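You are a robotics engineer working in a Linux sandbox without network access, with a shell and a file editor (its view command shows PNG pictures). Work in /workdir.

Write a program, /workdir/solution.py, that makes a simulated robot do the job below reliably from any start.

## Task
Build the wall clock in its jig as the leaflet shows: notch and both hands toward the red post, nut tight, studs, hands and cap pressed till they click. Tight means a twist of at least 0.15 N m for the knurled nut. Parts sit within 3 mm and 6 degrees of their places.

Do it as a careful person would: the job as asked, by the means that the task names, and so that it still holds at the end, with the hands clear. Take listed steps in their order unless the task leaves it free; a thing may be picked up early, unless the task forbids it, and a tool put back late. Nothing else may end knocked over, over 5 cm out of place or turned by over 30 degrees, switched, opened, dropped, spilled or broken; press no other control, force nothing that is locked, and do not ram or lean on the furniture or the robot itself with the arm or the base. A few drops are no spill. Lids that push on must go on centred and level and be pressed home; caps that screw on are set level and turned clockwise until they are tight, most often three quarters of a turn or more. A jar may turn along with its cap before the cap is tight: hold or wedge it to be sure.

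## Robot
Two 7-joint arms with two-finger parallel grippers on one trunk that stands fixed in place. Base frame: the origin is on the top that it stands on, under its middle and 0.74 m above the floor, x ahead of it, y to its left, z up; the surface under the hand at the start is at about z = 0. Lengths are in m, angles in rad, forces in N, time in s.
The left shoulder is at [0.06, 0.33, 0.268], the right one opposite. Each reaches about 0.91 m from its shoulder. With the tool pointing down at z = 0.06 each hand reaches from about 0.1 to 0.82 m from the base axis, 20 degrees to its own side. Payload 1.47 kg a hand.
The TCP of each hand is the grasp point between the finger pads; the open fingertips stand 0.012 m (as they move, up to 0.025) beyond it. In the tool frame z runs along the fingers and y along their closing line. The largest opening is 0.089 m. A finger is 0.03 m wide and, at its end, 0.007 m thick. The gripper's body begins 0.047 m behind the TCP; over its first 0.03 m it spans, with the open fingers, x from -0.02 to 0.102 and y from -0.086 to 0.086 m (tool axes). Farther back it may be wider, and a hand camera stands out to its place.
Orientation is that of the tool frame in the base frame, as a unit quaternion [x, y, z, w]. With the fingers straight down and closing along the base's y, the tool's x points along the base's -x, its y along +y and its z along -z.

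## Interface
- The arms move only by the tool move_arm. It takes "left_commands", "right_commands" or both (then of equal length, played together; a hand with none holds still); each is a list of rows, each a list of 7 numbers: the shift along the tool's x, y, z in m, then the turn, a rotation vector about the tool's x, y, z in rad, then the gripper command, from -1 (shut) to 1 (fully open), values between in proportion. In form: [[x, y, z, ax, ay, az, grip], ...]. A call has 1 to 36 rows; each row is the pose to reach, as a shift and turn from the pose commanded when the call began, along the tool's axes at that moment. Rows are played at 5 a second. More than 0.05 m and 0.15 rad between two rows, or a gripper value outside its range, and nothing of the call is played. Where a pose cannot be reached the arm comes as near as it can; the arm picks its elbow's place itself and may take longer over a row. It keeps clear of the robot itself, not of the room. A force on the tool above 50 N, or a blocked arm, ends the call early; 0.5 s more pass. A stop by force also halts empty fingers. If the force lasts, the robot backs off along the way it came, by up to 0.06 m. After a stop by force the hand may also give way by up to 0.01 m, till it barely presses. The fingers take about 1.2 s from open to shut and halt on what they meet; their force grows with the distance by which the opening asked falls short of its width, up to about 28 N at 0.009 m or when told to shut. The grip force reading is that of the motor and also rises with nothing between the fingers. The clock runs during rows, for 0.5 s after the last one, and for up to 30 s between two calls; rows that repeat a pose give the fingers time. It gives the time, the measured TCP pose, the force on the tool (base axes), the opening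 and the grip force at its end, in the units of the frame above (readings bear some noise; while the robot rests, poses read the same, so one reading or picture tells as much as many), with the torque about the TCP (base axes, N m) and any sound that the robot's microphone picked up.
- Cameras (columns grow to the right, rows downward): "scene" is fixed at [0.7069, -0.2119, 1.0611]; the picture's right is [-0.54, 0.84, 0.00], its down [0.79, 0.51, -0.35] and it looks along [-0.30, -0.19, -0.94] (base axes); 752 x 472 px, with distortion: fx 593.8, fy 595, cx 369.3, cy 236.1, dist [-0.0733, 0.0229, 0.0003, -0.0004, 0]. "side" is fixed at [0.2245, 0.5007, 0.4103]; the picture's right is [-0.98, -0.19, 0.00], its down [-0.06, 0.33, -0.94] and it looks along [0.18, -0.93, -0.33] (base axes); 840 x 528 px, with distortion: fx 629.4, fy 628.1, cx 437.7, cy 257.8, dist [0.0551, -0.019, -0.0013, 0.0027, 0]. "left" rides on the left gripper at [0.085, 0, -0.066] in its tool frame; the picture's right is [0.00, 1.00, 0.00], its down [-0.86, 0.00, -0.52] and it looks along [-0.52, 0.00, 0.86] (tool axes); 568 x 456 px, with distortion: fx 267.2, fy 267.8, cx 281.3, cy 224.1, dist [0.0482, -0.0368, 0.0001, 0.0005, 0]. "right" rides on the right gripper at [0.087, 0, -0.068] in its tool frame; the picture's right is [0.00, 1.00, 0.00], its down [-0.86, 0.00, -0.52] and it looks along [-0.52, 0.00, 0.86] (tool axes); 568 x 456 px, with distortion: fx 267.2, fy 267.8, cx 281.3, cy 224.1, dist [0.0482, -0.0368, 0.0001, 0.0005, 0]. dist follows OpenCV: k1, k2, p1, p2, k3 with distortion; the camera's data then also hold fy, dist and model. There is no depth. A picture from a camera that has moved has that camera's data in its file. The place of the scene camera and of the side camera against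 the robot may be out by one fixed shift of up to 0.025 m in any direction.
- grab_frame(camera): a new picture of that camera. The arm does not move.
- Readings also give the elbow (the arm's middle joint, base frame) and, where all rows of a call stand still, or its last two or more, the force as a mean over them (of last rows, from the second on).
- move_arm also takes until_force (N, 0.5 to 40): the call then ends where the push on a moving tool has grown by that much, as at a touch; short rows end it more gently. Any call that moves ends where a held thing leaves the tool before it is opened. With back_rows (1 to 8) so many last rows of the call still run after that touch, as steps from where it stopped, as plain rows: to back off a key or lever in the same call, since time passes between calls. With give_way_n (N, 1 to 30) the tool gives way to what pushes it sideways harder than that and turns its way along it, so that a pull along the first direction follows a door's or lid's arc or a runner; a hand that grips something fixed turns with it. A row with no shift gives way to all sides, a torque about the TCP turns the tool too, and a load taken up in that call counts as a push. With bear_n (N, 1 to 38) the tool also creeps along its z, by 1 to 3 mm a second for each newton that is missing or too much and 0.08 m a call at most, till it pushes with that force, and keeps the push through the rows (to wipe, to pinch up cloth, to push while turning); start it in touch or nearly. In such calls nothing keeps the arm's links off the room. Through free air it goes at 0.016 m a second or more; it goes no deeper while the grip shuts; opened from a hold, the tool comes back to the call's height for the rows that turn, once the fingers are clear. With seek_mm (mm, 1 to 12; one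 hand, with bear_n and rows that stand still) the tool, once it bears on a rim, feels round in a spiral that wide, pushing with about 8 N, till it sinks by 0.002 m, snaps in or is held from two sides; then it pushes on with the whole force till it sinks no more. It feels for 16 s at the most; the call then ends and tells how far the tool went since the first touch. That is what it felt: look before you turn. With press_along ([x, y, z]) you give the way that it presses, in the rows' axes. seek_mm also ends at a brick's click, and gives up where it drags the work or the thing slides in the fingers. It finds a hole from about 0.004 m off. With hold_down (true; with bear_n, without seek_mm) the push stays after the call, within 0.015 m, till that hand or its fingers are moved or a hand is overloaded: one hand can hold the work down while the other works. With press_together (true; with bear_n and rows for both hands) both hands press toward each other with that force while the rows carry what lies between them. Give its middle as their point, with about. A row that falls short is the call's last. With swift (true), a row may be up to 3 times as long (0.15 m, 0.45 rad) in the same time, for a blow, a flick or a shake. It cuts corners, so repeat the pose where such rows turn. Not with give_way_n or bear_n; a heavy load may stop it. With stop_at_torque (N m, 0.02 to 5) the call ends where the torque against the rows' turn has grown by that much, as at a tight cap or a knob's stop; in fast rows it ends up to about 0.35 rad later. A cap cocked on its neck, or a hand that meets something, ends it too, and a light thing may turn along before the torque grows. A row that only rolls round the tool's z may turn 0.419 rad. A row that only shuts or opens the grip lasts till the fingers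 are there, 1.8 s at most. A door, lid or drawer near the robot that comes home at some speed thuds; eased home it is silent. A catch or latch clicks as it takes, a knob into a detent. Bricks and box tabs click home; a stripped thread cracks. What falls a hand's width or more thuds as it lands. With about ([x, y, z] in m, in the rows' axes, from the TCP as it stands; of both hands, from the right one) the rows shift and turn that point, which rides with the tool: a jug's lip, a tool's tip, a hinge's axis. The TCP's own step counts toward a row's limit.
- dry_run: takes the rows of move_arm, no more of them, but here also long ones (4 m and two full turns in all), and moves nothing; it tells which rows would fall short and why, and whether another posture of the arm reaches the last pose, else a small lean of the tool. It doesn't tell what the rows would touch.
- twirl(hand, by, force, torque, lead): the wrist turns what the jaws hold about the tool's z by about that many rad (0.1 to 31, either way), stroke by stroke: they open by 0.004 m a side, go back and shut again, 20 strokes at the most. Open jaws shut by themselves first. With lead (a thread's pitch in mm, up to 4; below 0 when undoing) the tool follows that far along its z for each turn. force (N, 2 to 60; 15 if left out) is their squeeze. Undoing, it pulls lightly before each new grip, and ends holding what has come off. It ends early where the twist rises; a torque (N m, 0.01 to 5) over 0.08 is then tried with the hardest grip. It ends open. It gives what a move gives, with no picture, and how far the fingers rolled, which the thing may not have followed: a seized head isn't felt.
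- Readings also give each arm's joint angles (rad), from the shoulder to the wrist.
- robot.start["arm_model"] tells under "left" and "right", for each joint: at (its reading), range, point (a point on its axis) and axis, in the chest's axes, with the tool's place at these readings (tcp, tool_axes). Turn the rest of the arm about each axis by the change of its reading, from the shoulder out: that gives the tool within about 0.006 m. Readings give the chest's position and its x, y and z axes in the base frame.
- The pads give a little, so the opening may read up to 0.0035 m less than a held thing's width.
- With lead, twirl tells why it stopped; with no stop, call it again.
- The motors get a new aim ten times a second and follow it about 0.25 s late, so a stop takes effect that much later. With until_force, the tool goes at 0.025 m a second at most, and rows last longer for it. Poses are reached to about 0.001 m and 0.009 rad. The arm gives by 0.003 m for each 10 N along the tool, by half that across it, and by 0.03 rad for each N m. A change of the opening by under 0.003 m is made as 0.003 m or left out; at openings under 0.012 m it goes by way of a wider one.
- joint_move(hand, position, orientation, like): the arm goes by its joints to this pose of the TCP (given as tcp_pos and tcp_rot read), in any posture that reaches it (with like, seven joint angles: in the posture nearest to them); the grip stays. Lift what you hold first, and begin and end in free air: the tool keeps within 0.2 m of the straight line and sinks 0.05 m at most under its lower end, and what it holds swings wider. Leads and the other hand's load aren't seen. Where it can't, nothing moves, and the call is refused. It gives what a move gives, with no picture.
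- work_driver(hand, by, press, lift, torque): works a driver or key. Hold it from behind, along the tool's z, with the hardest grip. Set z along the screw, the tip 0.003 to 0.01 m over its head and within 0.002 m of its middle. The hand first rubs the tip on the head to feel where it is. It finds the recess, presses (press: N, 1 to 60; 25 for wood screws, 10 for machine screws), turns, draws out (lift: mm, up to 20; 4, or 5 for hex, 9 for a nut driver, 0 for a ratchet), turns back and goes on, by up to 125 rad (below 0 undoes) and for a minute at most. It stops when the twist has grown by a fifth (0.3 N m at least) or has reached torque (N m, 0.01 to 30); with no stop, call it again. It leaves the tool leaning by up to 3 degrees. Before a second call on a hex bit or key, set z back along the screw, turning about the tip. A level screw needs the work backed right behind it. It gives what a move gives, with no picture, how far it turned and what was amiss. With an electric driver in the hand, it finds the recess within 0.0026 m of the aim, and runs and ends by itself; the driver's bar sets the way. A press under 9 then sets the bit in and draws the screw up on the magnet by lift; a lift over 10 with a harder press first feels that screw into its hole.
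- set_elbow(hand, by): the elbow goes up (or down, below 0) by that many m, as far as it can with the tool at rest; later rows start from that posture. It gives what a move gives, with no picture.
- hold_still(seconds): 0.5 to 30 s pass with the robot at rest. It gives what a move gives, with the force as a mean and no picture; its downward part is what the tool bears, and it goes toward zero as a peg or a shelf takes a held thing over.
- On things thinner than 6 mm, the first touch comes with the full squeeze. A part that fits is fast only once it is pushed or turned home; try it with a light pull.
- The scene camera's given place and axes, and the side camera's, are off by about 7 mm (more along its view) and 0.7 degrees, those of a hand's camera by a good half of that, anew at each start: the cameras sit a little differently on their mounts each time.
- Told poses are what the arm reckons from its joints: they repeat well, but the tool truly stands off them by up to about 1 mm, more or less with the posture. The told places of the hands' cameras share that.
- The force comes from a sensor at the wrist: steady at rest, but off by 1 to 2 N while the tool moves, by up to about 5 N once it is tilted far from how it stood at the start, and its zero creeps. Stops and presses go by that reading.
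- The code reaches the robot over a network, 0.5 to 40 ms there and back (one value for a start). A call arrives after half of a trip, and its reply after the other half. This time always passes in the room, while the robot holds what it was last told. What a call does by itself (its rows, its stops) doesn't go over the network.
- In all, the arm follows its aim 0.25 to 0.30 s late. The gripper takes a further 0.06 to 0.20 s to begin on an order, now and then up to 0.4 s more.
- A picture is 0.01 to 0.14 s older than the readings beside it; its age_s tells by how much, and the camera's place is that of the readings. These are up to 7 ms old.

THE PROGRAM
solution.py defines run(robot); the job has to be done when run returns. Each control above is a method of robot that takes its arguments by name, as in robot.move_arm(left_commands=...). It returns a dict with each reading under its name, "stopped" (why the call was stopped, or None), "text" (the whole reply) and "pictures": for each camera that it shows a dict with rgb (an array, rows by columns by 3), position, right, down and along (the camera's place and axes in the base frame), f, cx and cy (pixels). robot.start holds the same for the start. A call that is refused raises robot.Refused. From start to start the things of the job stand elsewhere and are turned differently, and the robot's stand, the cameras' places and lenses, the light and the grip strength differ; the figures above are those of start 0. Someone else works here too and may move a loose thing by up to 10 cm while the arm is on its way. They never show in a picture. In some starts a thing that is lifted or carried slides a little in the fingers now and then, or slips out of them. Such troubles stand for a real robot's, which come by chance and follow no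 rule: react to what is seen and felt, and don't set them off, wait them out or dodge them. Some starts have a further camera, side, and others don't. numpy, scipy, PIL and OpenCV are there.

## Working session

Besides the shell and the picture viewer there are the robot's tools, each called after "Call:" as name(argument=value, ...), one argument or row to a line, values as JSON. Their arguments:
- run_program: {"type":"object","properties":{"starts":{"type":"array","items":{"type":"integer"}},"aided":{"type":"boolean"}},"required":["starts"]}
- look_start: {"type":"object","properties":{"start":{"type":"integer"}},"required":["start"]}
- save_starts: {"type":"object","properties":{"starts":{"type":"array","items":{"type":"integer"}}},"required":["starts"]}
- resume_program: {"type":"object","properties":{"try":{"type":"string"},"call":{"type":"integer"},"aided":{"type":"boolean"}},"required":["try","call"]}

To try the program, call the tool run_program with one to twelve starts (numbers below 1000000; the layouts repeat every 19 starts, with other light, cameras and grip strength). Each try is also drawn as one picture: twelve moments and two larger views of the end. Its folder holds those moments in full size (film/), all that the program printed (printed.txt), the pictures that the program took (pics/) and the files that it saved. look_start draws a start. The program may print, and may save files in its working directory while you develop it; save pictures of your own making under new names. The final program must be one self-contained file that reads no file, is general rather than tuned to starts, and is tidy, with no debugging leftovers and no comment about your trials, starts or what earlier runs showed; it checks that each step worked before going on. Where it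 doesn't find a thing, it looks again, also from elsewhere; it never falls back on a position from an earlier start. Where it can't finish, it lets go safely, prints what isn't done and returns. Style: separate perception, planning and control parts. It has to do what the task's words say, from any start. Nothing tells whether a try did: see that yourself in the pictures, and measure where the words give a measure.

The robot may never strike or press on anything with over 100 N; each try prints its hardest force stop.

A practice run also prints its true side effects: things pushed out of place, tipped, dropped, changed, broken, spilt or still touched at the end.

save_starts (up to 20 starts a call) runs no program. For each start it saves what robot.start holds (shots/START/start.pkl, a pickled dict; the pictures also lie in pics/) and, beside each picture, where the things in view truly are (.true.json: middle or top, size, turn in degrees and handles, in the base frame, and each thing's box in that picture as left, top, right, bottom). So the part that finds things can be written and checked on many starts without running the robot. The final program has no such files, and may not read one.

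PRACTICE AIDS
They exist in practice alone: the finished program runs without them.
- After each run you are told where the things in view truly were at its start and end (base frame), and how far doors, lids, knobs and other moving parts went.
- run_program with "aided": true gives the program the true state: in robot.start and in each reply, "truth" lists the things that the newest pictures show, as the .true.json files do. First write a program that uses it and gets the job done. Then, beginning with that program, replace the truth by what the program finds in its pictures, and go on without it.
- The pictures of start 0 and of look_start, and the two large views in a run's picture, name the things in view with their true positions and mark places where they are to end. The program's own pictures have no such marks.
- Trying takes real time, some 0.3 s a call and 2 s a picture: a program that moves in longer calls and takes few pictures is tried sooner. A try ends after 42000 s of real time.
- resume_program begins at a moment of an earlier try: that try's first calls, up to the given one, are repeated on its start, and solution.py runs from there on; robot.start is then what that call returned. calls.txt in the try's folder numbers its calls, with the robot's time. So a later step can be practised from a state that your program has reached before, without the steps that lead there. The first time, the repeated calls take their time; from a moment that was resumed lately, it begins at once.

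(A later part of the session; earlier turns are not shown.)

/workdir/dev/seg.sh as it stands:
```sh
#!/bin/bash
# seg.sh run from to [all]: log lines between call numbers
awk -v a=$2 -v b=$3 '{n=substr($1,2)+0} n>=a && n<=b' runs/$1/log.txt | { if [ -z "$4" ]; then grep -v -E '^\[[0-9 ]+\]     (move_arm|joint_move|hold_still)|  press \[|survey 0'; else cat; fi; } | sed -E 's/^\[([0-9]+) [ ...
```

View /workdir/view/a254.png

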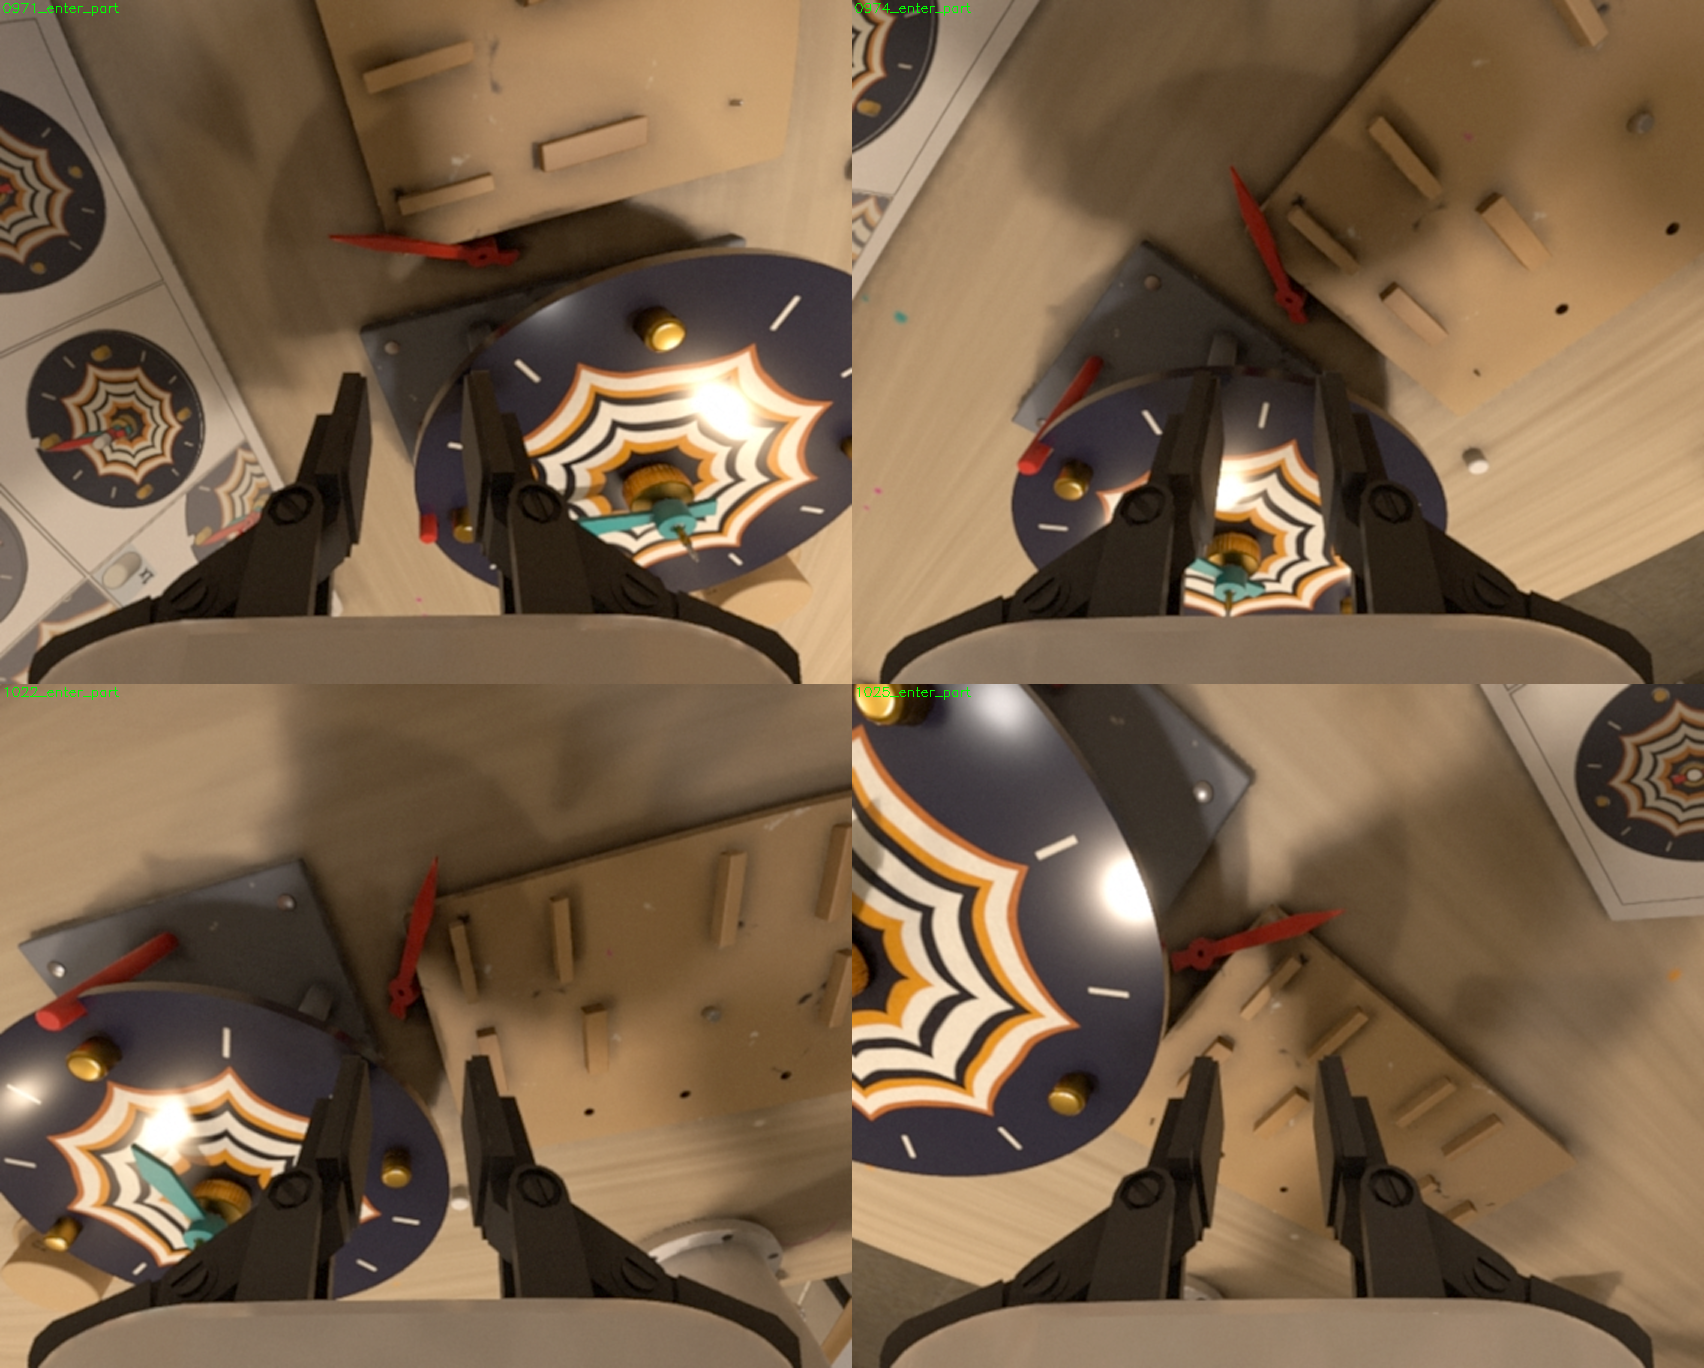

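```bash
cd /workdir && cat src/10_models.py; cat dev/t85.py; cat src/60_debug.py
```

```text
# ----------------------------------------------------------------------------------------------------------------------
# Dimensions. The jig's frame lies on the table under the shaft, with x toward the red post.
# ----------------------------------------------------------------------------------------------------------------------

PLATE_LOW, PLATE_HIGH = (-0.07, -0.07, 0.0), (0.115, 0.07, 0.01)
POSTS = [(x, y) for x in (-0.055, 0.055) for y in (-0.055, 0.055)]
POST_RADIUS, POST_TOP = 0.0059, 0.0663
RED_POST, RED_POST_RADIUS, RED_POST_TOP = (0.098, 0.0), 0.0039, 0.08
HOUSING_HALF, POCKET_HALF, HOUSING_TOP = 0.0358, 0.0288, 0.057
MOVEMENT_HALF, MOVEMENT_TOP = 0.028, 0.061
SHAFT_STEPS = [(0.004, 0.085), (0.0027, 0.093), (0.0018, 0.1), (0.0012, 0.105)]  # radius and top of each step
SHAFT_TIP = SHAFT_STEPS[-1][1]

BOARD_HALF, BOARD_TOP, RIDGE_TOP = (0.08, 0.125), 0.014, 0.022
BOARD_HOLES = [(-0.058, y) for y in (0.052, 0.0, -0.052, -0.104)]
RIDGES = [((0.052, y), 0.003) for y in (0.102, 0.058, -0.01, -0.052)]  # middle and half width; all are 0.036 long
RIDGES += [((-0.005, y), 0.005) for y in (0.1, 0.048)] + [((-0.005, y), 0.003) for y in (-0.063, -0.103)]

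FACE_RADIUS, FACE_THICKNESS = 0.1, 0.006
NOTCH_ROOT, NOTCH_HALF_WIDTH = 0.093, 0.005
STUD_HOLES = [0.08 * heading(quarter * np.pi / 2) for quarter in range(4)]
STAND_RADIUS, STAND_TOP = 0.045, 0.04

LEAFLET_HALF_WIDTH, LEAFLET_TOP, LEAFLET_SLOPE = 0.21, 0.265, 0.62  # its frame lies under its lower edge


@dataclass(frozen=True)
class Part:
    """A part that goes on the shaft. Its frame lies in its underside, at the hole, with x toward its long end."""
    name: str
    radius: float
    hole: float
    height: float
    seat: float  # height of its underside in the finished clock
    slot: tuple = None  # x, y and yaw on the parts board
    tips: float = 0.0  # how high above its underside the fingertips should stand
    blade: tuple = ()  # half of the outline of its long end
    grips: tuple = (0.0,)  # the places along its x where it can be taken, the best first

    @property
    def middle(self):
        return np.array([np.mean([x for x, _ in self.blade]) if self.blade else 0.0, 0.0, self.height / 2])

    @property
    def corners(self):
        hub = [self.radius * heading(angle) + z * Z for angle in np.arange(12) * np.pi / 6 for z in (0, self.height)]
        return np.array(hub + [(x, side * y, z) for x, y in self.blade for side in (-1, 1) for z in (0, 0.002)])

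    def underside(self, pose):
        return place(pose, self.corners)[:, 2].min()

    def margin(self, x, y):
        """About how far points in its plane lie outside its outline."""
        margin = np.hypot(x, y) - self.radius
        if not self.blade:
            return margin
        xs, ys = zip(*self.blade)
        return np.minimum(margin, np.max([np.abs(y) - np.interp(x, xs, ys), xs[0] - x, x - xs[-1]], 0))


HANGER = Part("hanger", 0.01, 0.0043, 0.002, 0.061, (-0.005, -0.062, -np.pi / 2), -0.002,
              ((-0.01, 0.004), (-0.004, 0.01), (0.046, 0.01), (0.052, 0.004)), (0.021, 0.032, 0.044, 0.008))
RUBBER = Part("rubber washer", 0.0105, 0.0044, 0.003, 0.063, (-0.005, 0.1, 0.0), -0.002)
BRASS = Part("brass washer", 0.01, 0.0043, 0.002, 0.072, (-0.005, 0.048, 0.0), -0.003)
NUT = Part("nut", 0.0125, 0.004, 0.009, 0.074)
HOUR = Part("hour hand", 0.007, 0.0026, 0.007, 0.086, (0.052, 0.09, -np.pi / 2), 0.001,
            ((-0.015, 0.0043), (0.004, 0.003), (0.036, 0.0055), (0.051, 0.0)))
MINUTE = Part("minute hand", 0.007, 0.00175, 0.007, 0.093, (0.052, -0.02, -np.pi / 2), 0.001,
              ((-0.015, 0.0043), (0.004, 0.003), (0.05, 0.004), (0.071, 0.0)))
CAP = Part("cap", 0.0065, 0.0015, 0.011, 0.1)
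FACE = Part("clock face", FACE_RADIUS, 0.0046, FACE_THICKNESS, 0.066)
BOARD_PARTS = (HANGER, RUBBER, BRASS, HOUR, MINUTE)
SKEW_LIMIT = np.radians(5.5)


@dataclass(frozen=True)
class Body:
    """A small turned part that lies about loose: convex pieces, each given as rings of radius and height."""
    name: str
    pieces: tuple

    def rings(self, piece):
        angles = np.arange(24) * np.pi / 12
        return np.array([(radius * np.cos(angle), radius * np.sin(angle), z) for radius, z in piece for angle in angles])

    def underside(self, pose):
        return min(place(pose, self.rings(piece))[:, 2].min() for piece in self.pieces)

    @property
    def width(self):
        return 2 * max(radius for radius, _ in self.pieces[0])

    @property
    def height(self):
        return max(z for _, z in self.pieces[0])

    @property
    def middle(self):
        return self.height / 2 * Z

    @property
    def reach(self):
        return max(np.hypot(radius, z - self.middle[2]) for piece in self.pieces for radius, z in piece)


STUD_PIN = 0.006
STUD_BODY = Body("stud", (((0.006, 0.0), (0.006, 0.0088), (0.0048, 0.01), (0.005, 0.0012)),
                          ((0.0024, 0.0), (0.0024, -0.0046), (0.0013, -0.006))))
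NUT_BODY = Body("nut", (((0.0125, 0.0), (0.0125, 0.009)),))
CAP_BODY = Body("cap", (((0.0065, 0.0), (0.0065, 0.009), (0.0045, 0.011), (0.005, 0.002)),))
BODIES = {NUT: NUT_BODY, CAP: CAP_BODY}


@dataclass(eq=False)
class Item:
    """A loose part and where it lies."""
    body: Body
    pose: np.ndarray
    attempts: int = 0

    @property
    def centre(self):
        return place(self.pose, self.body.middle)

    @property
    def axis(self):
        return self.pose[:3, 2]

    @property
    def ball(self):
        return Ball(self.centre, self.body.reach)


@dataclass
class Load:
    """What the hand holds: a Part or a Body, its pose in the tool frame, the opening, and where the tool took it."""
    thing: object
    held: np.ndarray
    width: float
    origin: np.ndarray

    def balls(self):
        """Spheres that fill it, in the tool frame."""
        thing = self.thing
        if isinstance(thing, Body):
            rows = [(0, 0, thing.height / 2, thing.height / 2)]
        elif thing.blade:
            rows = [(x, 0, 0.003, 0.004) for x in np.arange(thing.blade[0][0], thing.blade[-1][0], 0.008)]
        else:
            rows = []
        rows = np.reshape(rows, (-1, 4))
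        return np.c_[place(self.held, rows[:, :3]), rows[:, 3]]


CAMERA_PLACE, CAMERA_SLANT = (0.086, 0.0, -0.067), 0.543  # in the tool frame; it looks past the fingertips
POLE_LEAN = 0.255  # of the pole on the robot's trunk, backward
FULL_OPENING = 0.089
FINGER_HALF_WIDTH, FINGER_THICKNESS = 0.015, 0.007


def fingertip(opening):
    """How far the fingertips stand beyond the TCP."""
    return float(np.interp(opening, [0, 0.008, 0.025, 0.04, 0.06, 0.089], [0.0244, 0.025, 0.0252, 0.0241, 0.021, 0.0124]))


def gripper_balls(opening):
    """Spheres that fill the gripper, in the tool frame; those of the fingers come first."""
    tip, half = fingertip(opening), opening / 2
    rows = []
    for side, (back, radius) in itertools.product((-1, 1), ((0.003, 0.0035), (0.009, 0.0035), (0.018, 0.006),
                                                           (0.027, 0.006), (0.036, 0.006), (0.045, 0.008))):
        rows += [(x, side * (half + radius), tip - back, radius)
                 for x in np.linspace(-1, 1, 6 if radius < 0.005 else 4) * (FINGER_HALF_WIDTH - 0.85 * radius)]
    joint, knuckle = np.array([half + 0.01, tip - 0.055]), np.array([0.043 + 0.362 * opening, -0.043 - 0.36 * opening])
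    for side, x, share in itertools.product((-1, 1), (-0.006, 0.006), np.linspace(0, 1, 4)):
        y, z = joint + share * (knuckle - joint)
        rows.append((x, side * y, z, 0.01))
    rows += [(x, y, -0.063, 0.013) for x in (-0.01, 0.01) for y in (-0.036, -0.012, 0.012, 0.036)]
    rows += [(0, y, z, 0.028) for y in (-0.021, 0.021) for z in (-0.085, -0.11, -0.135)]
    rows += [(-0.043, y, z, 0.012) for y in (-0.007, 0.007) for z in (-0.093, -0.117)]
    rows += [(0.087, 0, -0.087, 0.023), (0.058, 0, -0.112, 0.012)]
    rows += [(0, 0, -0.17, 0.04), (0, 0, -0.215, 0.042), (0, 0, -0.262, 0.046)]
    return np.array(rows)


def jig_solids(jig):
    return [Box.spanning(jig, PLATE_LOW, PLATE_HIGH),
            Box.spanning(jig, (-HOUSING_HALF, -HOUSING_HALF, 0), (HOUSING_HALF, HOUSING_HALF, HOUSING_TOP)),
            Box.spanning(jig, (-MOVEMENT_HALF, -MOVEMENT_HALF, 0), (MOVEMENT_HALF, MOVEMENT_HALF, MOVEMENT_TOP)),
            Column(jig[:2, 3], 0.004, 0, SHAFT_TIP),
            Column(place(jig, (*RED_POST, 0)), RED_POST_RADIUS, 0, RED_POST_TOP),
            *[Column(place(jig, (*post, 0)), POST_RADIUS, 0, POST_TOP) for post in POSTS]]


def board_solids(board):
    return [Box.spanning(board, (-BOARD_HALF[0], -BOARD_HALF[1], 0), (*BOARD_HALF, BOARD_TOP)),
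            *[Box.spanning(board, (x - 0.018, y - half, 0), (x + 0.018, y + half, RIDGE_TOP)) for (x, y), half in RIDGES]]


def part_solids(part, pose):
    solids = [Column(pose[:2, 3], part.radius, pose[2, 3], pose[2, 3] + part.height)]
    if part.blade:
        xs, ys = zip(*part.blade)
        solids.append(Box.spanning(pose, (min(xs), -max(ys), 0), (max(xs), max(ys), 0.002)))
    return solids


import sys, glob, pickle, numpy as np
sys.path.insert(0,'dev')
import sol; from sol import *
sol.log=lambda *a:None
np.set_printoptions(precision=3,suppress=True)
d=pickle.load(open('runs/059_start248/0006_calibrate.pkl','rb')); e=pickle.load(open('runs/059_start248/0007_end.pkl','rb'))
print(d['jig'][:3,3],np.degrees(yaw_of(d['jig'])),e['jig'][:3,3],np.degrees(yaw_of(e['jig'])),d['q'])
st=pickle.load(open('shots/1/start.pkl','rb')); k=Kinematics(st,'right'); b=Bench(e['jig'])
c,r=k.balls(d['q'],gripper_balls(.03)); S=b.obstacles()
g=np.array([s.distance(c[0])-r for s in S]); print(g.min(1), g.argmin(1), len(r)); i,j=np.unravel_index(g.argmin(),g.shape); print(S[i], c[0][j], place(inverse(e['jig']),c[0][j]), r[j])
def _caller():  #DBG
    return next(f.name for f in traceback.extract_stack()[::-1] if f.name not in ('_caller', 'view', 'look_at', 'look_twice'))  #DBG
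def _snap(rig, name):  #DBG
    a = rig.arm; r = a.grabbed; cam = next(iter(r['pictures'])); _LOG['truth'] = r.get('truth')  #DBG
    ld = rig.load  #DBG
    pickle.dump({'pic': dict(r['pictures'][cam]), 'tool': a.pose if cam == a.side else None, 'tool_': a.pose, 'w': a.opening, 'truth': r.get('truth'), 'q': a.posture, 'mount': rig.mount if cam == a.side else np.eye(4), 'jig': rig.bench.jig, 'shaft': rig.bench.shaft, 'load': ld and (ld.thing.name, ld.held)}, open('%04d_%s.pkl' % (_LOG['calls'], name), 'wb'))  #DBG
_NAMES = {'hanger': ('steel hanger', (.021, 0, .001)), 'rubber washer': ('rubber washer', (0, 0, .0015)), 'brass washer': ('brass washer', (0, 0, .001)), 'nut': ('knurled nut', (0, 0, .0045)), 'hour hand': ('short hour hand', (.018, 0, .0035)), 'minute hand': ('long minute hand', (.028, 0, .0035)), 'cap': ('white cap', (0, 0, .0055)), 'stud': ('hour stud', (0, 0, .002)), 'face': ('poured clock face', (0, 0, -.003)), 'clock face': ('poured clock face', (0, 0, .003))}  #DBG
def _tell(rig, thing, pose):  #DBG
    name, off = _NAMES[getattr(thing, 'name', thing)]; c = place(pose, off)  #DBG
    ts = [t for t in _LOG.get('truth') or [] if t['name'] == name]  #DBG
    if not ts: return log('    TRUTH', name, 'not shown') if _LOG.get('truth') is not None else None  #DBG
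    t = min(ts, key=lambda t: np.linalg.norm(t['centre'] - c)); d = np.array(t['centre']) - c  #DBG
    log('    TRUTH', name, 'minus expected: tool', mm(d @ rig.arm.pose[:3, :3]).round(1), 'jig', mm(d @ rig.bench.jig[:3, :3]).round(1), 'yaw', round(np.degrees(wrap(np.radians(t['yaw'] + 90) - yaw_of(pose)))), 'tilt', t['tilt'], round(np.degrees(np.arccos(np.clip(pose[2, 2], -1, 1)))), t['foot_top_z'])  #DBG
def _watch_over(job):  #DBG
    def hook(a):  #DBG
        if a is not job.arm: return  #DBG
        c, r = a.kinematics.balls(a.posture, np.zeros((0, 4))); b = job.bench; s = b.room() + b.things()  #DBG
        g = np.array([x.distance(c[0]) - r for x in s]); i, j = np.unravel_index(g.argmin(), g.shape)  #DBG
        if g.min() < 0.004: log('LINK CLOSE', mm(g.min()), 'solid', i, 'ball', j, a.posture)  #DBG
    def peek(name):  #DBG
        job.arm.picture('scene' if job.rig.load and job.rig.load.thing is FACE else None); _snap(job.rig, name)  #DBG
        if job.rig.load: _tell(job.rig, job.rig.load.thing, job.rig.load_pose)  #DBG
    _LOG['hook'] = hook; _LOG['peek'] = peek  #DBG
def _save(job, number, name):  #DBG
    log('STEP', number, name)  #DBG
    names = {id(v): k for k, v in globals().items() if isinstance(v, (Part, Body)) or (isinstance(v, type) and v.__module__ == Job.__module__)}  #DBG
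    names[id(job.robot)] = 'robot'  #DBG
    class P(pickle.Pickler):  #DBG
        def persistent_id(s, o): return names.get(id(o))  #DBG
    if job.arm is None: return  #DBG
    reply = job.arm.reply; job.arm.grabbed = None; job.arm.reply = {k: v for k, v in reply.items() if k != 'pictures'}  #DBG
    with open('state_%02d.pk' % number, 'wb') as f: P(f).dump((job, number, _LOG['calls']))  #DBG
def _restore(robot, path):  #DBG
    class U(pickle.Unpickler):  #DBG
        def persistent_load(s, k): return robot if k == 'robot' else globals()[k]  #DBG
    job, _LOG['from'], _LOG['calls'] = U(open(path, 'rb')).load(); _watch_over(job); job.arm.kinematics.__dict__.pop('link_balls', None); job.arm.planner = Planner(job.arm.kinematics); job.bench.__dict__.setdefault('surprises', [])  #DBG
    job.__dict__.setdefault('due', None); job.__dict__.setdefault('faults', []); job.rig.__dict__.setdefault('misses', []); job.rig.__dict__.setdefault('berth', .006)  #DBG
    return job  #DBG
def run(robot):  #DBG
    _watch(6000)  #DBG
    try:  #DBG
        job = _restore(robot, RESUME) if 'RESUME' in globals() else Job(robot)  #DBG
        for shortfall in job.build(): print('Not done:', shortfall); log('NOT DONE', shortfall)  #DBG
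        log('END'); job.arm.picture('scene'); _snap(job.rig, 'end')  #DBG
    except BaseException: log(traceback.format_exc()); print('EXC')  #DBG
```

```bash
cd /workdir && W=200 bash dev/seg.sh 059_start258 565 640 all | head -130; ls runs/059_start258 | awk -F_ '$1>=565 && $1<=660' | tr '\n' ' '
```

```text
565 move_arm p [413.6 352.4 88.6] OFF [ 1.16 -3.91 -11.73] 0.009 F [-0.5 -0.6 20.7] w 89.8 
565 press [-0.1 -0.5 20.4 -0.11 0.4 0.04] [-1.38 -0.1 -0.9 ] False at 4.74 turn [0.69 0.01 0.15]
566 move_arm p [413.2 352.2 88.4] OFF [ 1.28 -4.39 -13.56] 0.005 F [-2.8 -0.5 26. ] w 89.8 
566 press [-2.4 -0.4 25.7 -0.15 0.44 0.02] [-1.78 -0.3 -1.1 ] False at 7.73 turn [ 0.72 -0.14 -0.02]
567 move_arm p [413.1 352.2 88.1] OFF [ 1.62 -6.1 -15.82] 0.012 F [-1.3 -2.1 29.8] w 90.1 heard: snap
567 press [-0.9 -2. 29.5 -0.13 0.34 0.04] [-1.88 -0.3 -1.4 ] True at 13.08 turn [ 1.29 -0.13 -0.02]
568 move_arm p [414.6 353.6 89.2] F [-0.4 -0.2 0.4] w 88.7 
569 move_arm p [414.7 353.1 120.3] F [-0.3 -0.2 0.2] w 88.7 
570 hold_still {'seconds': 0.5} p [414.8 353. 120. ] F [-0.3 -0.2 0.1] w 88.7 
571 STEP 12 hour stud 4
571 no path False
571 no path False
571 no path False
571 no path False
572 joint_move p [489.8 164.8 177.4] F [ 1.5 -0.7 1. ] w 88.7 
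573 joint_move p [210.8 27.4 118.4] F [ 0.3 -0.2 0.1] w 88.7 
574 joint_move p [ 91.5 88.2 113.7] F [0.4 0.3 0.3] w 88.7 
575 joint_move p [ 13.2 120. 86. ] F [-0.2 -0.3 0.2] w 88.7 
576 hold_still {'seconds': 0.5} p [ 13.2 120. 86. ] F [-0.3 -0.3 0.3] w 88.7 
577 no path False
578 joint_move p [ 12.4 144.5 86.3] F [-0.3 -0.4 0.3] w 88.7 
579 hold_still {'seconds': 0.5} p [ 12.5 144.5 86.3] F [-0.4 -0.4 0.3] w 88.7 
580 inspect stud 2 [-15.55 0.6 5.65] [-0.644 0.764 -0.027] 0.893
581 hold_still {'seconds': 0.5} p [ 12.5 144.5 86.3] F [-0.3 -0.4 0.4] w 88.7 
582 no path False
582 NO WAY 1 1
582 missing ['stud']
583 hold_still {'seconds': 0.5} p [ 12.5 144.5 86.3] F [-0.4 -0.4 0.4] w 88.7 
584 no path False
584 no path False
584 no path False
584 no path False
584 NO WAY 8 8
584 missing ['stud']
585 hold_still {'seconds': 0.5} p [ 12.5 144.5 86.3] F [-0.4 -0.4 0.4] w 88.7 
586 no path False
586 no path False
586 no path False
586 no path False
586 NO WAY 4 4
586 missing ['stud']
587 hold_still {'seconds': 0.5} p [ 12.5 144.5 86.3] F [-0.3 -0.5 0.4] w 88.7 
588 no path False
588 no path False
588 no path False
588 no path False
588 NO WAY 8 8
588 no path False
588 no path False
588 no path False
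588 no path False
588 NO WAY 8 8
588 no path False
588 no path False
588 no path False
588 no path False
588 NO WAY 8 8
588 no path False
588 no path False
588 no path False
588 no path False
588 NO WAY 8 8
588 no path False
588 no path False
588 no path False
588 no path False
588 NO WAY 8 8
588 no path False
588 no path False
588 no path False
588 no path False
588 NO WAY 8 8
588 no path False
588 no path False
588 no path False
588 no path False
588 NO WAY 8 8
588 no path False
588 no path False
588 no path False
588 no path False
588 NO WAY 8 8
588 no path False
588 no path False
588 no path False
588 no path False
588 NO WAY 8 8
588 no path False
588 no path False
588 no path False
588 no path False
588 NO WAY 8 8
588 missing ['stud']
589 hold_still {'seconds': 0.5} p [ 12.5 144.4 86.3] F [-0.3 -0.4 0.4] w 88.7 
590 no path False
590 no path False
590 no path False
590 no path False
590 NO WAY 8 8
590 no path False
590 no path False
590 no path False
590 no path False
590 NO WAY 8 8
590 no path False
590 no path False
590 no path False
590 no path False
590 NO WAY 8 8
590 no path False
590 no path False
590 no path False
590 no path False
590 NO WAY 8 8
590 no path False
590 no path False
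590 no path False
590 no path False
590 NO WAY 8 8
590 no path False
590 no path False
590 no path False
590 no path False
590 NO WAY 8 8
590 no path False
590 no path False
590 no path False
590 no path False
590 NO WAY 8 8
590 no path False
0571_mount_stud.pkl 0577_confirm.pkl 0580_confirm.pkl 0582_survey.pkl 0584_survey.pkl 0586_survey.pkl 0588_survey.pkl 0590_survey.pkl 0592_survey.pkl 0596_survey.pkl 0601_survey.pkl 0605_survey.pkl 0611_survey.pkl 0616_survey.pkl 0620_survey.pkl 0624_survey.pkl 0628_survey.pkl 0632_survey.pkl 0635_survey.pkl 0641_confirm.pkl 0647_confirm.pkl 0650_confirm.pkl 0656_confirm.pkl 
```

```bash
cd /workdir && grep -n "^def \|^class " src/2*.py && sed -n '/^def find_items/,/^def [a-z_]*(/p' src/24_search.py
```

```text
src/20_perception.py:5:class View:
src/20_perception.py:87:def sample(image, pixels):
src/20_perception.py:100:class Outline:
src/20_perception.py:149:class Edges:
src/20_perception.py:206:def refine(edge_sets, model, spreads, reaches=(4, 2.5, 1.5), shifts=None):
src/20_perception.py:231:def fit_outline(views, outline, guess, solids=(), spreads=(0.004, 0.004, 0.001, 0.001, 0.001, 0.05), reach=0,
src/20_perception.py:245:def jig_outline():
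src/20_perception.py:254:def board_outline():
src/20_perception.py:264:def disc_outline():
src/20_perception.py:268:def face_outline():
src/20_perception.py:281:def part_outline(part, overturned=False):
src/20_perception.py:301:def locate_shaft(views, guess, stack, solids):
src/20_perception.py:312:def best_turn(views, outline, pose, turns, reach, solids=lambda pose: ()):
src/20_perception.py:321:def calibrate(views, jig, reaches=(27, 9, 0)):
src/22_silhouettes.py:8:def yellowness(image):
src/22_silhouettes.py:13:class Patch:
src/22_silhouettes.py:62:def fit_body(patches, body, guess, spreads=(0.004, 0.004, 0.004, 0.4, 0.4), steps=(2.5, 1.5, 1.0, 1.0, 1.0)):
src/22_silhouettes.py:84:def axis_pose(body, middle, axis):
src/22_silhouettes.py:91:def rest_poses(body, centre, level, propped=False):
src/22_silhouettes.py:106:def fit_cap(views, guess, solids):
src/22_silhouettes.py:124:def hole_sign(views, pose):
src/22_silhouettes.py:137:def locate_cap(views, centre, level, solids):
src/22_silhouettes.py:153:def locate_body(views, body, centre, level, solids, before=None):
src/22_silhouettes.py:190:def relocate_item(views, item, solids):
src/24_search.py:8:def colour_cues(view):
src/24_search.py:29:def ring(radius, z, count=16):
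src/24_search.py:33:def lattice(xs, ys, z):
src/24_search.py:37:def on_slot(part, xs):
src/24_search.py:59:def search(views, marks, low, high, yaws, frame=np.eye(4), cell=0.005, count=3):
src/24_search.py:87:def best_fit(views, outline, guesses, spreads, solids=()):
src/24_search.py:94:def find_leaflet(views, jig, solids):
src/24_search.py:110:def find_board(views, jig, low, high, solids, parts, before=None):
src/24_search.py:122:def find_face(views, jig, low, high, solids):
src/24_search.py:128:def turn_to_notch(views, face, solids):
src/24_search.py:145:def fit_face(views, guess, solids, spreads=(0.003, 0.003, 0.001, 0.003, 0.003, 0.03), reach=0):
src/24_search.py:149:def brass_cue(colours, seen, cell):
src/24_search.py:157:def cap_cue(colours, seen, cell):
src/24_search.py:166:def hand_cue(part, colours):
src/24_search.py:172:def part_cue(part, colours, seen, cell):
src/24_search.py:184:def cue_map(views, grid, cue, solids):
src/24_search.py:198:def peaks(strength, least):
src/24_search.py:204:def match_part(views, grid, solids, part):
src/24_search.py:221:def locate_part(views, guess, solids, part):
src/24_search.py:233:def locate_standing(views, guess, part):
src/24_search.py:259:def locate_seated(views, seat, solids, part):
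src/24_search.py:274:def locate_blade(view, guess, part):
src/24_search.py:287:def shows_rubber(view, pose):
src/24_search.py:295:def find_items(views, grid, solids, wanted, known):
def find_items(views, grid, solids, wanted, known):
    """Those of the wanted bodies that the views show on the surface of the grid, apart from the known items.

    Clear finds are taken as they come, doubtful ones afterwards and the best of them first."""
    wanted, found, candidates = list(wanted), [], []

    def enter(item, mismatch, limit):
        others = solids + [other.ball for other in known + found]
        if mismatch < limit and item.body in wanted and distance_to(others, item.centre) > 0:
            log('found', item.body.name, mm(item.centre), item.axis, mismatch)  #DBG
            found.append(item)
            wanted.remove(item.body)

    for cue, height, bodies in ((brass_cue, 0.006, (STUD_BODY, NUT_BODY)), (cap_cue, CAP.height, (CAP_BODY,))):
        if set(bodies).isdisjoint(wanted):
            continue
        for index in peaks(cue_map(views, grid + height * Z, cue, solids), 0.06)[:18]:
            spot = grid[index] + height * Z
            if set(bodies).isdisjoint(wanted) or distance_to([item.ball for item in known + found], spot) < 0.004:
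                continue
            nearest = sorted((view for view in views if view.sees(spot[None], solids, 0.006, 0.002)[0]),
                             key=lambda view: np.linalg.norm(view.eye - spot))[:3]
            fits = [(*locate_body(nearest, body, spot, spot[2] - height, solids), body) for body in bodies]
            pose, mismatch, body = min(fits, key=lambda fit: fit[1])
            candidates.append((Item(body, pose), mismatch))
            enter(*candidates[-1], MISMATCH_LIMIT / 2)
    for item, mismatch in sorted(candidates, key=lambda candidate: candidate[1]):
        enter(item, mismatch, MISMATCH_LIMIT)
    return found
```

```bash
cd /workdir && W=200 bash dev/seg.sh 059_start258 591 720 all | grep -v "no path\|NO WAY\|hold_still" | head -130; grep -n "0.387" -r runs/059_start258/*.txt | head -3 | cut -c1-300
```

```text
593 joint_move p [258.3 227.1 124.1] F [-0.3 -0.2 0.1] w 88.7 
594 joint_move p [215.3 525.5 162.7] F [ 0.9 -0.5 0.3] w 88.7 
596 survey 0.235 0.764 0.235
597 joint_move p [507.9 526.9 209.9] F [ 1.4 -0.9 1.3] w 88.7 
598 joint_move p [570.6 304.7 208.5] F [ 1.2 -0.8 1.1] w 88.7 
599 joint_move p [274. 61.8 163. ] F [-0.2 -0.3 0.8] w 88.7 
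599 POSTURE differs 0.498 [ 0.476 -0.007 0.508 2.222 -0.133 1.344 -0.255]
601 survey 0.236 0.539 0.433
602 joint_move p [508.1 201.6 150.2] F [ 0.1 -0.4 0.5] w 88.7 
603 joint_move p [608.6 487.7 162. ] F [ 0.4 -1. 0.6] w 88.7 
605 survey 0.212 0.328 0.636
606 joint_move p [652.6 231.5 245.6] OFF [-0.42 -1.96 -0.73] 0.002 F [ 1.6 -0.7 0.9] w 88.7 
607 joint_move p [446.5 18.1 240.6] F [ 0.4 -0.2 0.1] w 88.7 
608 joint_move p [205.5 85.9 202.7] F [-0.7 -0.1 0.3] w 88.7 
609 joint_move p [205.3 85.7 162.7] F [-0.8 -0.1 -0.1] w 88.7 
611 survey 0.159 0.213 0.641
612 joint_move p [530.1 155.1 235. ] F [ 1.3 -0.3 0.7] w 88.7 
613 joint_move p [508.7 565.7 219.9] F [ 1.3 -0.9 1.1] w 88.7 
614 joint_move p [317.5 627.7 162.2] F [ 0.8 -0.1 0.1] w 88.7 
616 survey 0.114 0.174 0.494
617 joint_move p [556.2 651.8 209.9] F [ 0.5 -0.4 0.1] w 88.7 
618 joint_move p [725.2 527.7 162.1] F [ 0.1 -0.3 0.1] w 88.7 
620 survey 0.093 0.129 0.415
621 joint_move p [568.2 456.2 206.9] F [-0.3 -0.2 -0.2] w 88.7 
622 joint_move p [323.5 373.8 161.8] F [-0.9 -0.2 -0.1] w 88.7 
624 survey 0.073 0.104 0.320
625 joint_move p [499.3 416.3 199.8] F [-1. -0.1 -0.2] w 88.7 
626 joint_move p [631.5 421.3 162.7] F [-0.7 -0.3 0.4] w 88.7 
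628 survey 0.047 0.085 0.268
629 joint_move p [444.4 127. 212.2] F [-0.7 -0.1 0.1] w 88.7 
630 joint_move p [141.4 98.2 162.8] F [-1. -0.2 0. ] w 88.7 
632 survey 0.045 0.058 0.248
633 joint_move p [165.2 -34.4 162.5] F [ 0.8 -0.8 0.4] w 88.7 
635 survey 0.040 0.049 0.180
635 found stud [-37.9 131.7 5.74] [-0.232 0.972 -0.029] 0.040
635 missing []
636 joint_move p [178.2 139.2 343.9] F [ 1.8 -0.8 0.9] w 88.7 
637 joint_move p [-16.9 143. 329. ] F [ 1. -0.8 0.7] w 88.7 
638 joint_move p [-27.9 207.1 79.8] F [ 1.2 -0.9 0.8] w 88.7 
639 joint_move p [-36.2 132.4 88.8] F [ 1. -0.7 0.7] w 88.7 
642 joint_move p [-268. 95. 123.1] F [-1.2 0. 0.1] w 88.7 
643 joint_move p [-259.6 66.4 122.1] F [-1.3 0.4 -0.2] w 88.7 
644 joint_move p [-117.2 121.8 63.6] F [-0.3 -0.2 0.2] w 88.7 
645 joint_move p [-35.9 130.8 89.1] F [ 0.6 -0.5 0.4] w 88.7 
647 inspect stud 2 [ 0.99 -0.07 0.89] [-0.238 0.970 -0.039 ] 0.032
648 joint_move p [-35.8 130.8 89.5] F [ 0.6 -0.5 0.3] w 88.7 
651 joint_move p [-69.4 122.8 149.6] F [ 0.2 -0.5 0.4] w 88.7 
652 joint_move p [-210.6 23.7 159.2] F [-0.4 0.6 -0.6] w 88.7 
653 joint_move p [-146. 173. 64.3] F [-0.3 -0.4 0.2] w 88.7 
654 joint_move p [-75.8 109.7 76.8] F [ 0.2 -0.3 0.5] w 88.7 
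656 inspect stud 2 [ 0.04 -0.06 -0.04] [-0.237 0.970 -0.028] 0.022
657 move_arm p [-76.1 109.8 76.8] F [ 0.2 -0.3 0.4] w 20.1 
657 sighting ways 6
658 joint_move p [-245.2 44.3 166.8] F [-1.2 0.4 -0.1] w 19.7 
659 joint_move p [-289.6 20.5 223.9] F [-1.4 0.7 -0.4] w 19.7 
660 joint_move p [-133.1 83.7 108.9] F [-1. 0.3 0.1] w 20.1 
661 joint_move p [-18.4 107.6 96.4] F [ 0. -0.4 0.4] w 19.7 
665 move_arm {'until_force': 6} p [-41.4 138. 53.4] F [ 0.2 -0.4 0.3] w 19.7 
667 relocate [ 0.53 -0.02 -0.12] [0.095 0.029 0.212] 0.010
668 move_arm p [-38.8 136.1 43.4] F [ 0. -0.3 0.2] w 20.1 
669 move_arm p [-39.6 136.1 44. ] F [ 0.2 -0.3 0.1] w 20.1 
670 move_arm {'until_force': 2.5} p [-37.1 132. 28.6] OFF [ 0.29 0.3 -4.25] 0.004 F [0.3 0. 1.1] w 20.1 stopped in row 10 (left hand): touch
670 take: touched True short -0.75
671 move_arm p [-37.1 132.1 29.6] F [ 0.1 -0.3 0.1] w 19.7 
672 move_arm p [-37.2 132.1 29.6] F [-0.1 -0.4 0.2] w 13.9 
673 held [ 1.5 -1.65 23.58] 13.9
674 move_arm p [-43.3 140.4 63.2] F [ 0.1 -0.5 0.5] w 13.9 
675 move_arm p [-42.6 141.3 88.6] F [ 0.1 -0.5 0. ] w 13.9 
676 joint_move p [-228.7 -17.6 310.2] F [-1.2 0.7 -0.5] w 13.9 
677 refused Refused: it found no way there; nothing moved
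678 joint_move p [-261.5 -13.5 297.3] F [-1.3 0.9 -0.8] w 13.9 
679 joint_move p [-256. 31.1 238.9] F [-1.4 0.7 -0.4] w 13.9 
680 joint_move p [-241.6 48.6 213.6] OFF [-164.37 101.31 -149.27] 0.909 F [-1.3 0.2 0.1] w 0.0 heard: thud | stopped (left hand): the held thing left the tool
680 POSTURE differs 0.747 [ 2.129 -0.478 0.23 2.724 0.878 0.443 2.073]
681 RAISED the stud slipped out of the fingers
681 TROUBLE the stud slipped out of the fingers 
681 DROPPED stud at [-235.94 -728.8 194.68]
683 move_arm p [-242.1 48.1 214.7] F [-1.2 0.2 -0.4] w 29.9 
684 joint_move p [-276. 56.1 198.5] F [ 0.2 -0.1 0.4] w 29.9 
687 joint_move p [-255.1 69.7 197.8] F [-0.3 -0.4 0.1] w 29.9 
692 joint_move p [-249.3 63.9 215.7] F [-0.2 -0.3 0.1] w 29.9 
694 survey 0.925 0.074 0.925
695 joint_move p [-276.7 50.5 215.6] F [ 0.3 -0.5 0.2] w 29.9 
697 survey 0.401 0.0 0.181
698 joint_move p [-272.3 63.6 215.6] F [-0.1 -0.3 0.2] w 29.9 
700 survey 0.052 0.0 0.049
700 missing ['stud']
703 joint_move p [-286.2 63.2 175.8] F [ 0.1 -0.5 0.2] w 29.9 
705 survey 0.900 0.099 0.900
706 joint_move p [-249.7 68.8 175.5] F [-0.2 -0.2 0.1] w 29.9 
708 survey 0.413 0.0 0.214
709 joint_move p [-217.3 56.5 175.4] F [-0.5 -0.1 0. ] w 29.9 
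711 survey 0.079 0.0 0.016
711 missing ['stud']
714 joint_move p [-280.8 116.2 162.3] F [-0.1 -0.1 0. ] w 29.9 
716 survey 0.917 0.082 0.917
717 refused Refused: it found no way there; nothing moved
718 joint_move p [-298. 40.3 169.1] F [ 0.4 -0.4 0.1] w 29.9 
719 refused Refused: it found no way there; nothing moved
720 joint_move p [-301.3 8.3 165.5] F [ 0.7 -0.5 0.7] w 29.9 
runs/059_start258/log.txt:228:[207 290 387]     move_arm  p [428.4 393.  130.2]  F [-0.3 -0.1  0.1] w 20.1 
runs/059_start258/log.txt:801:[620 1048 1698] survey 0.09387755102040816 0.12965186074429771 0.41536614645858344
```

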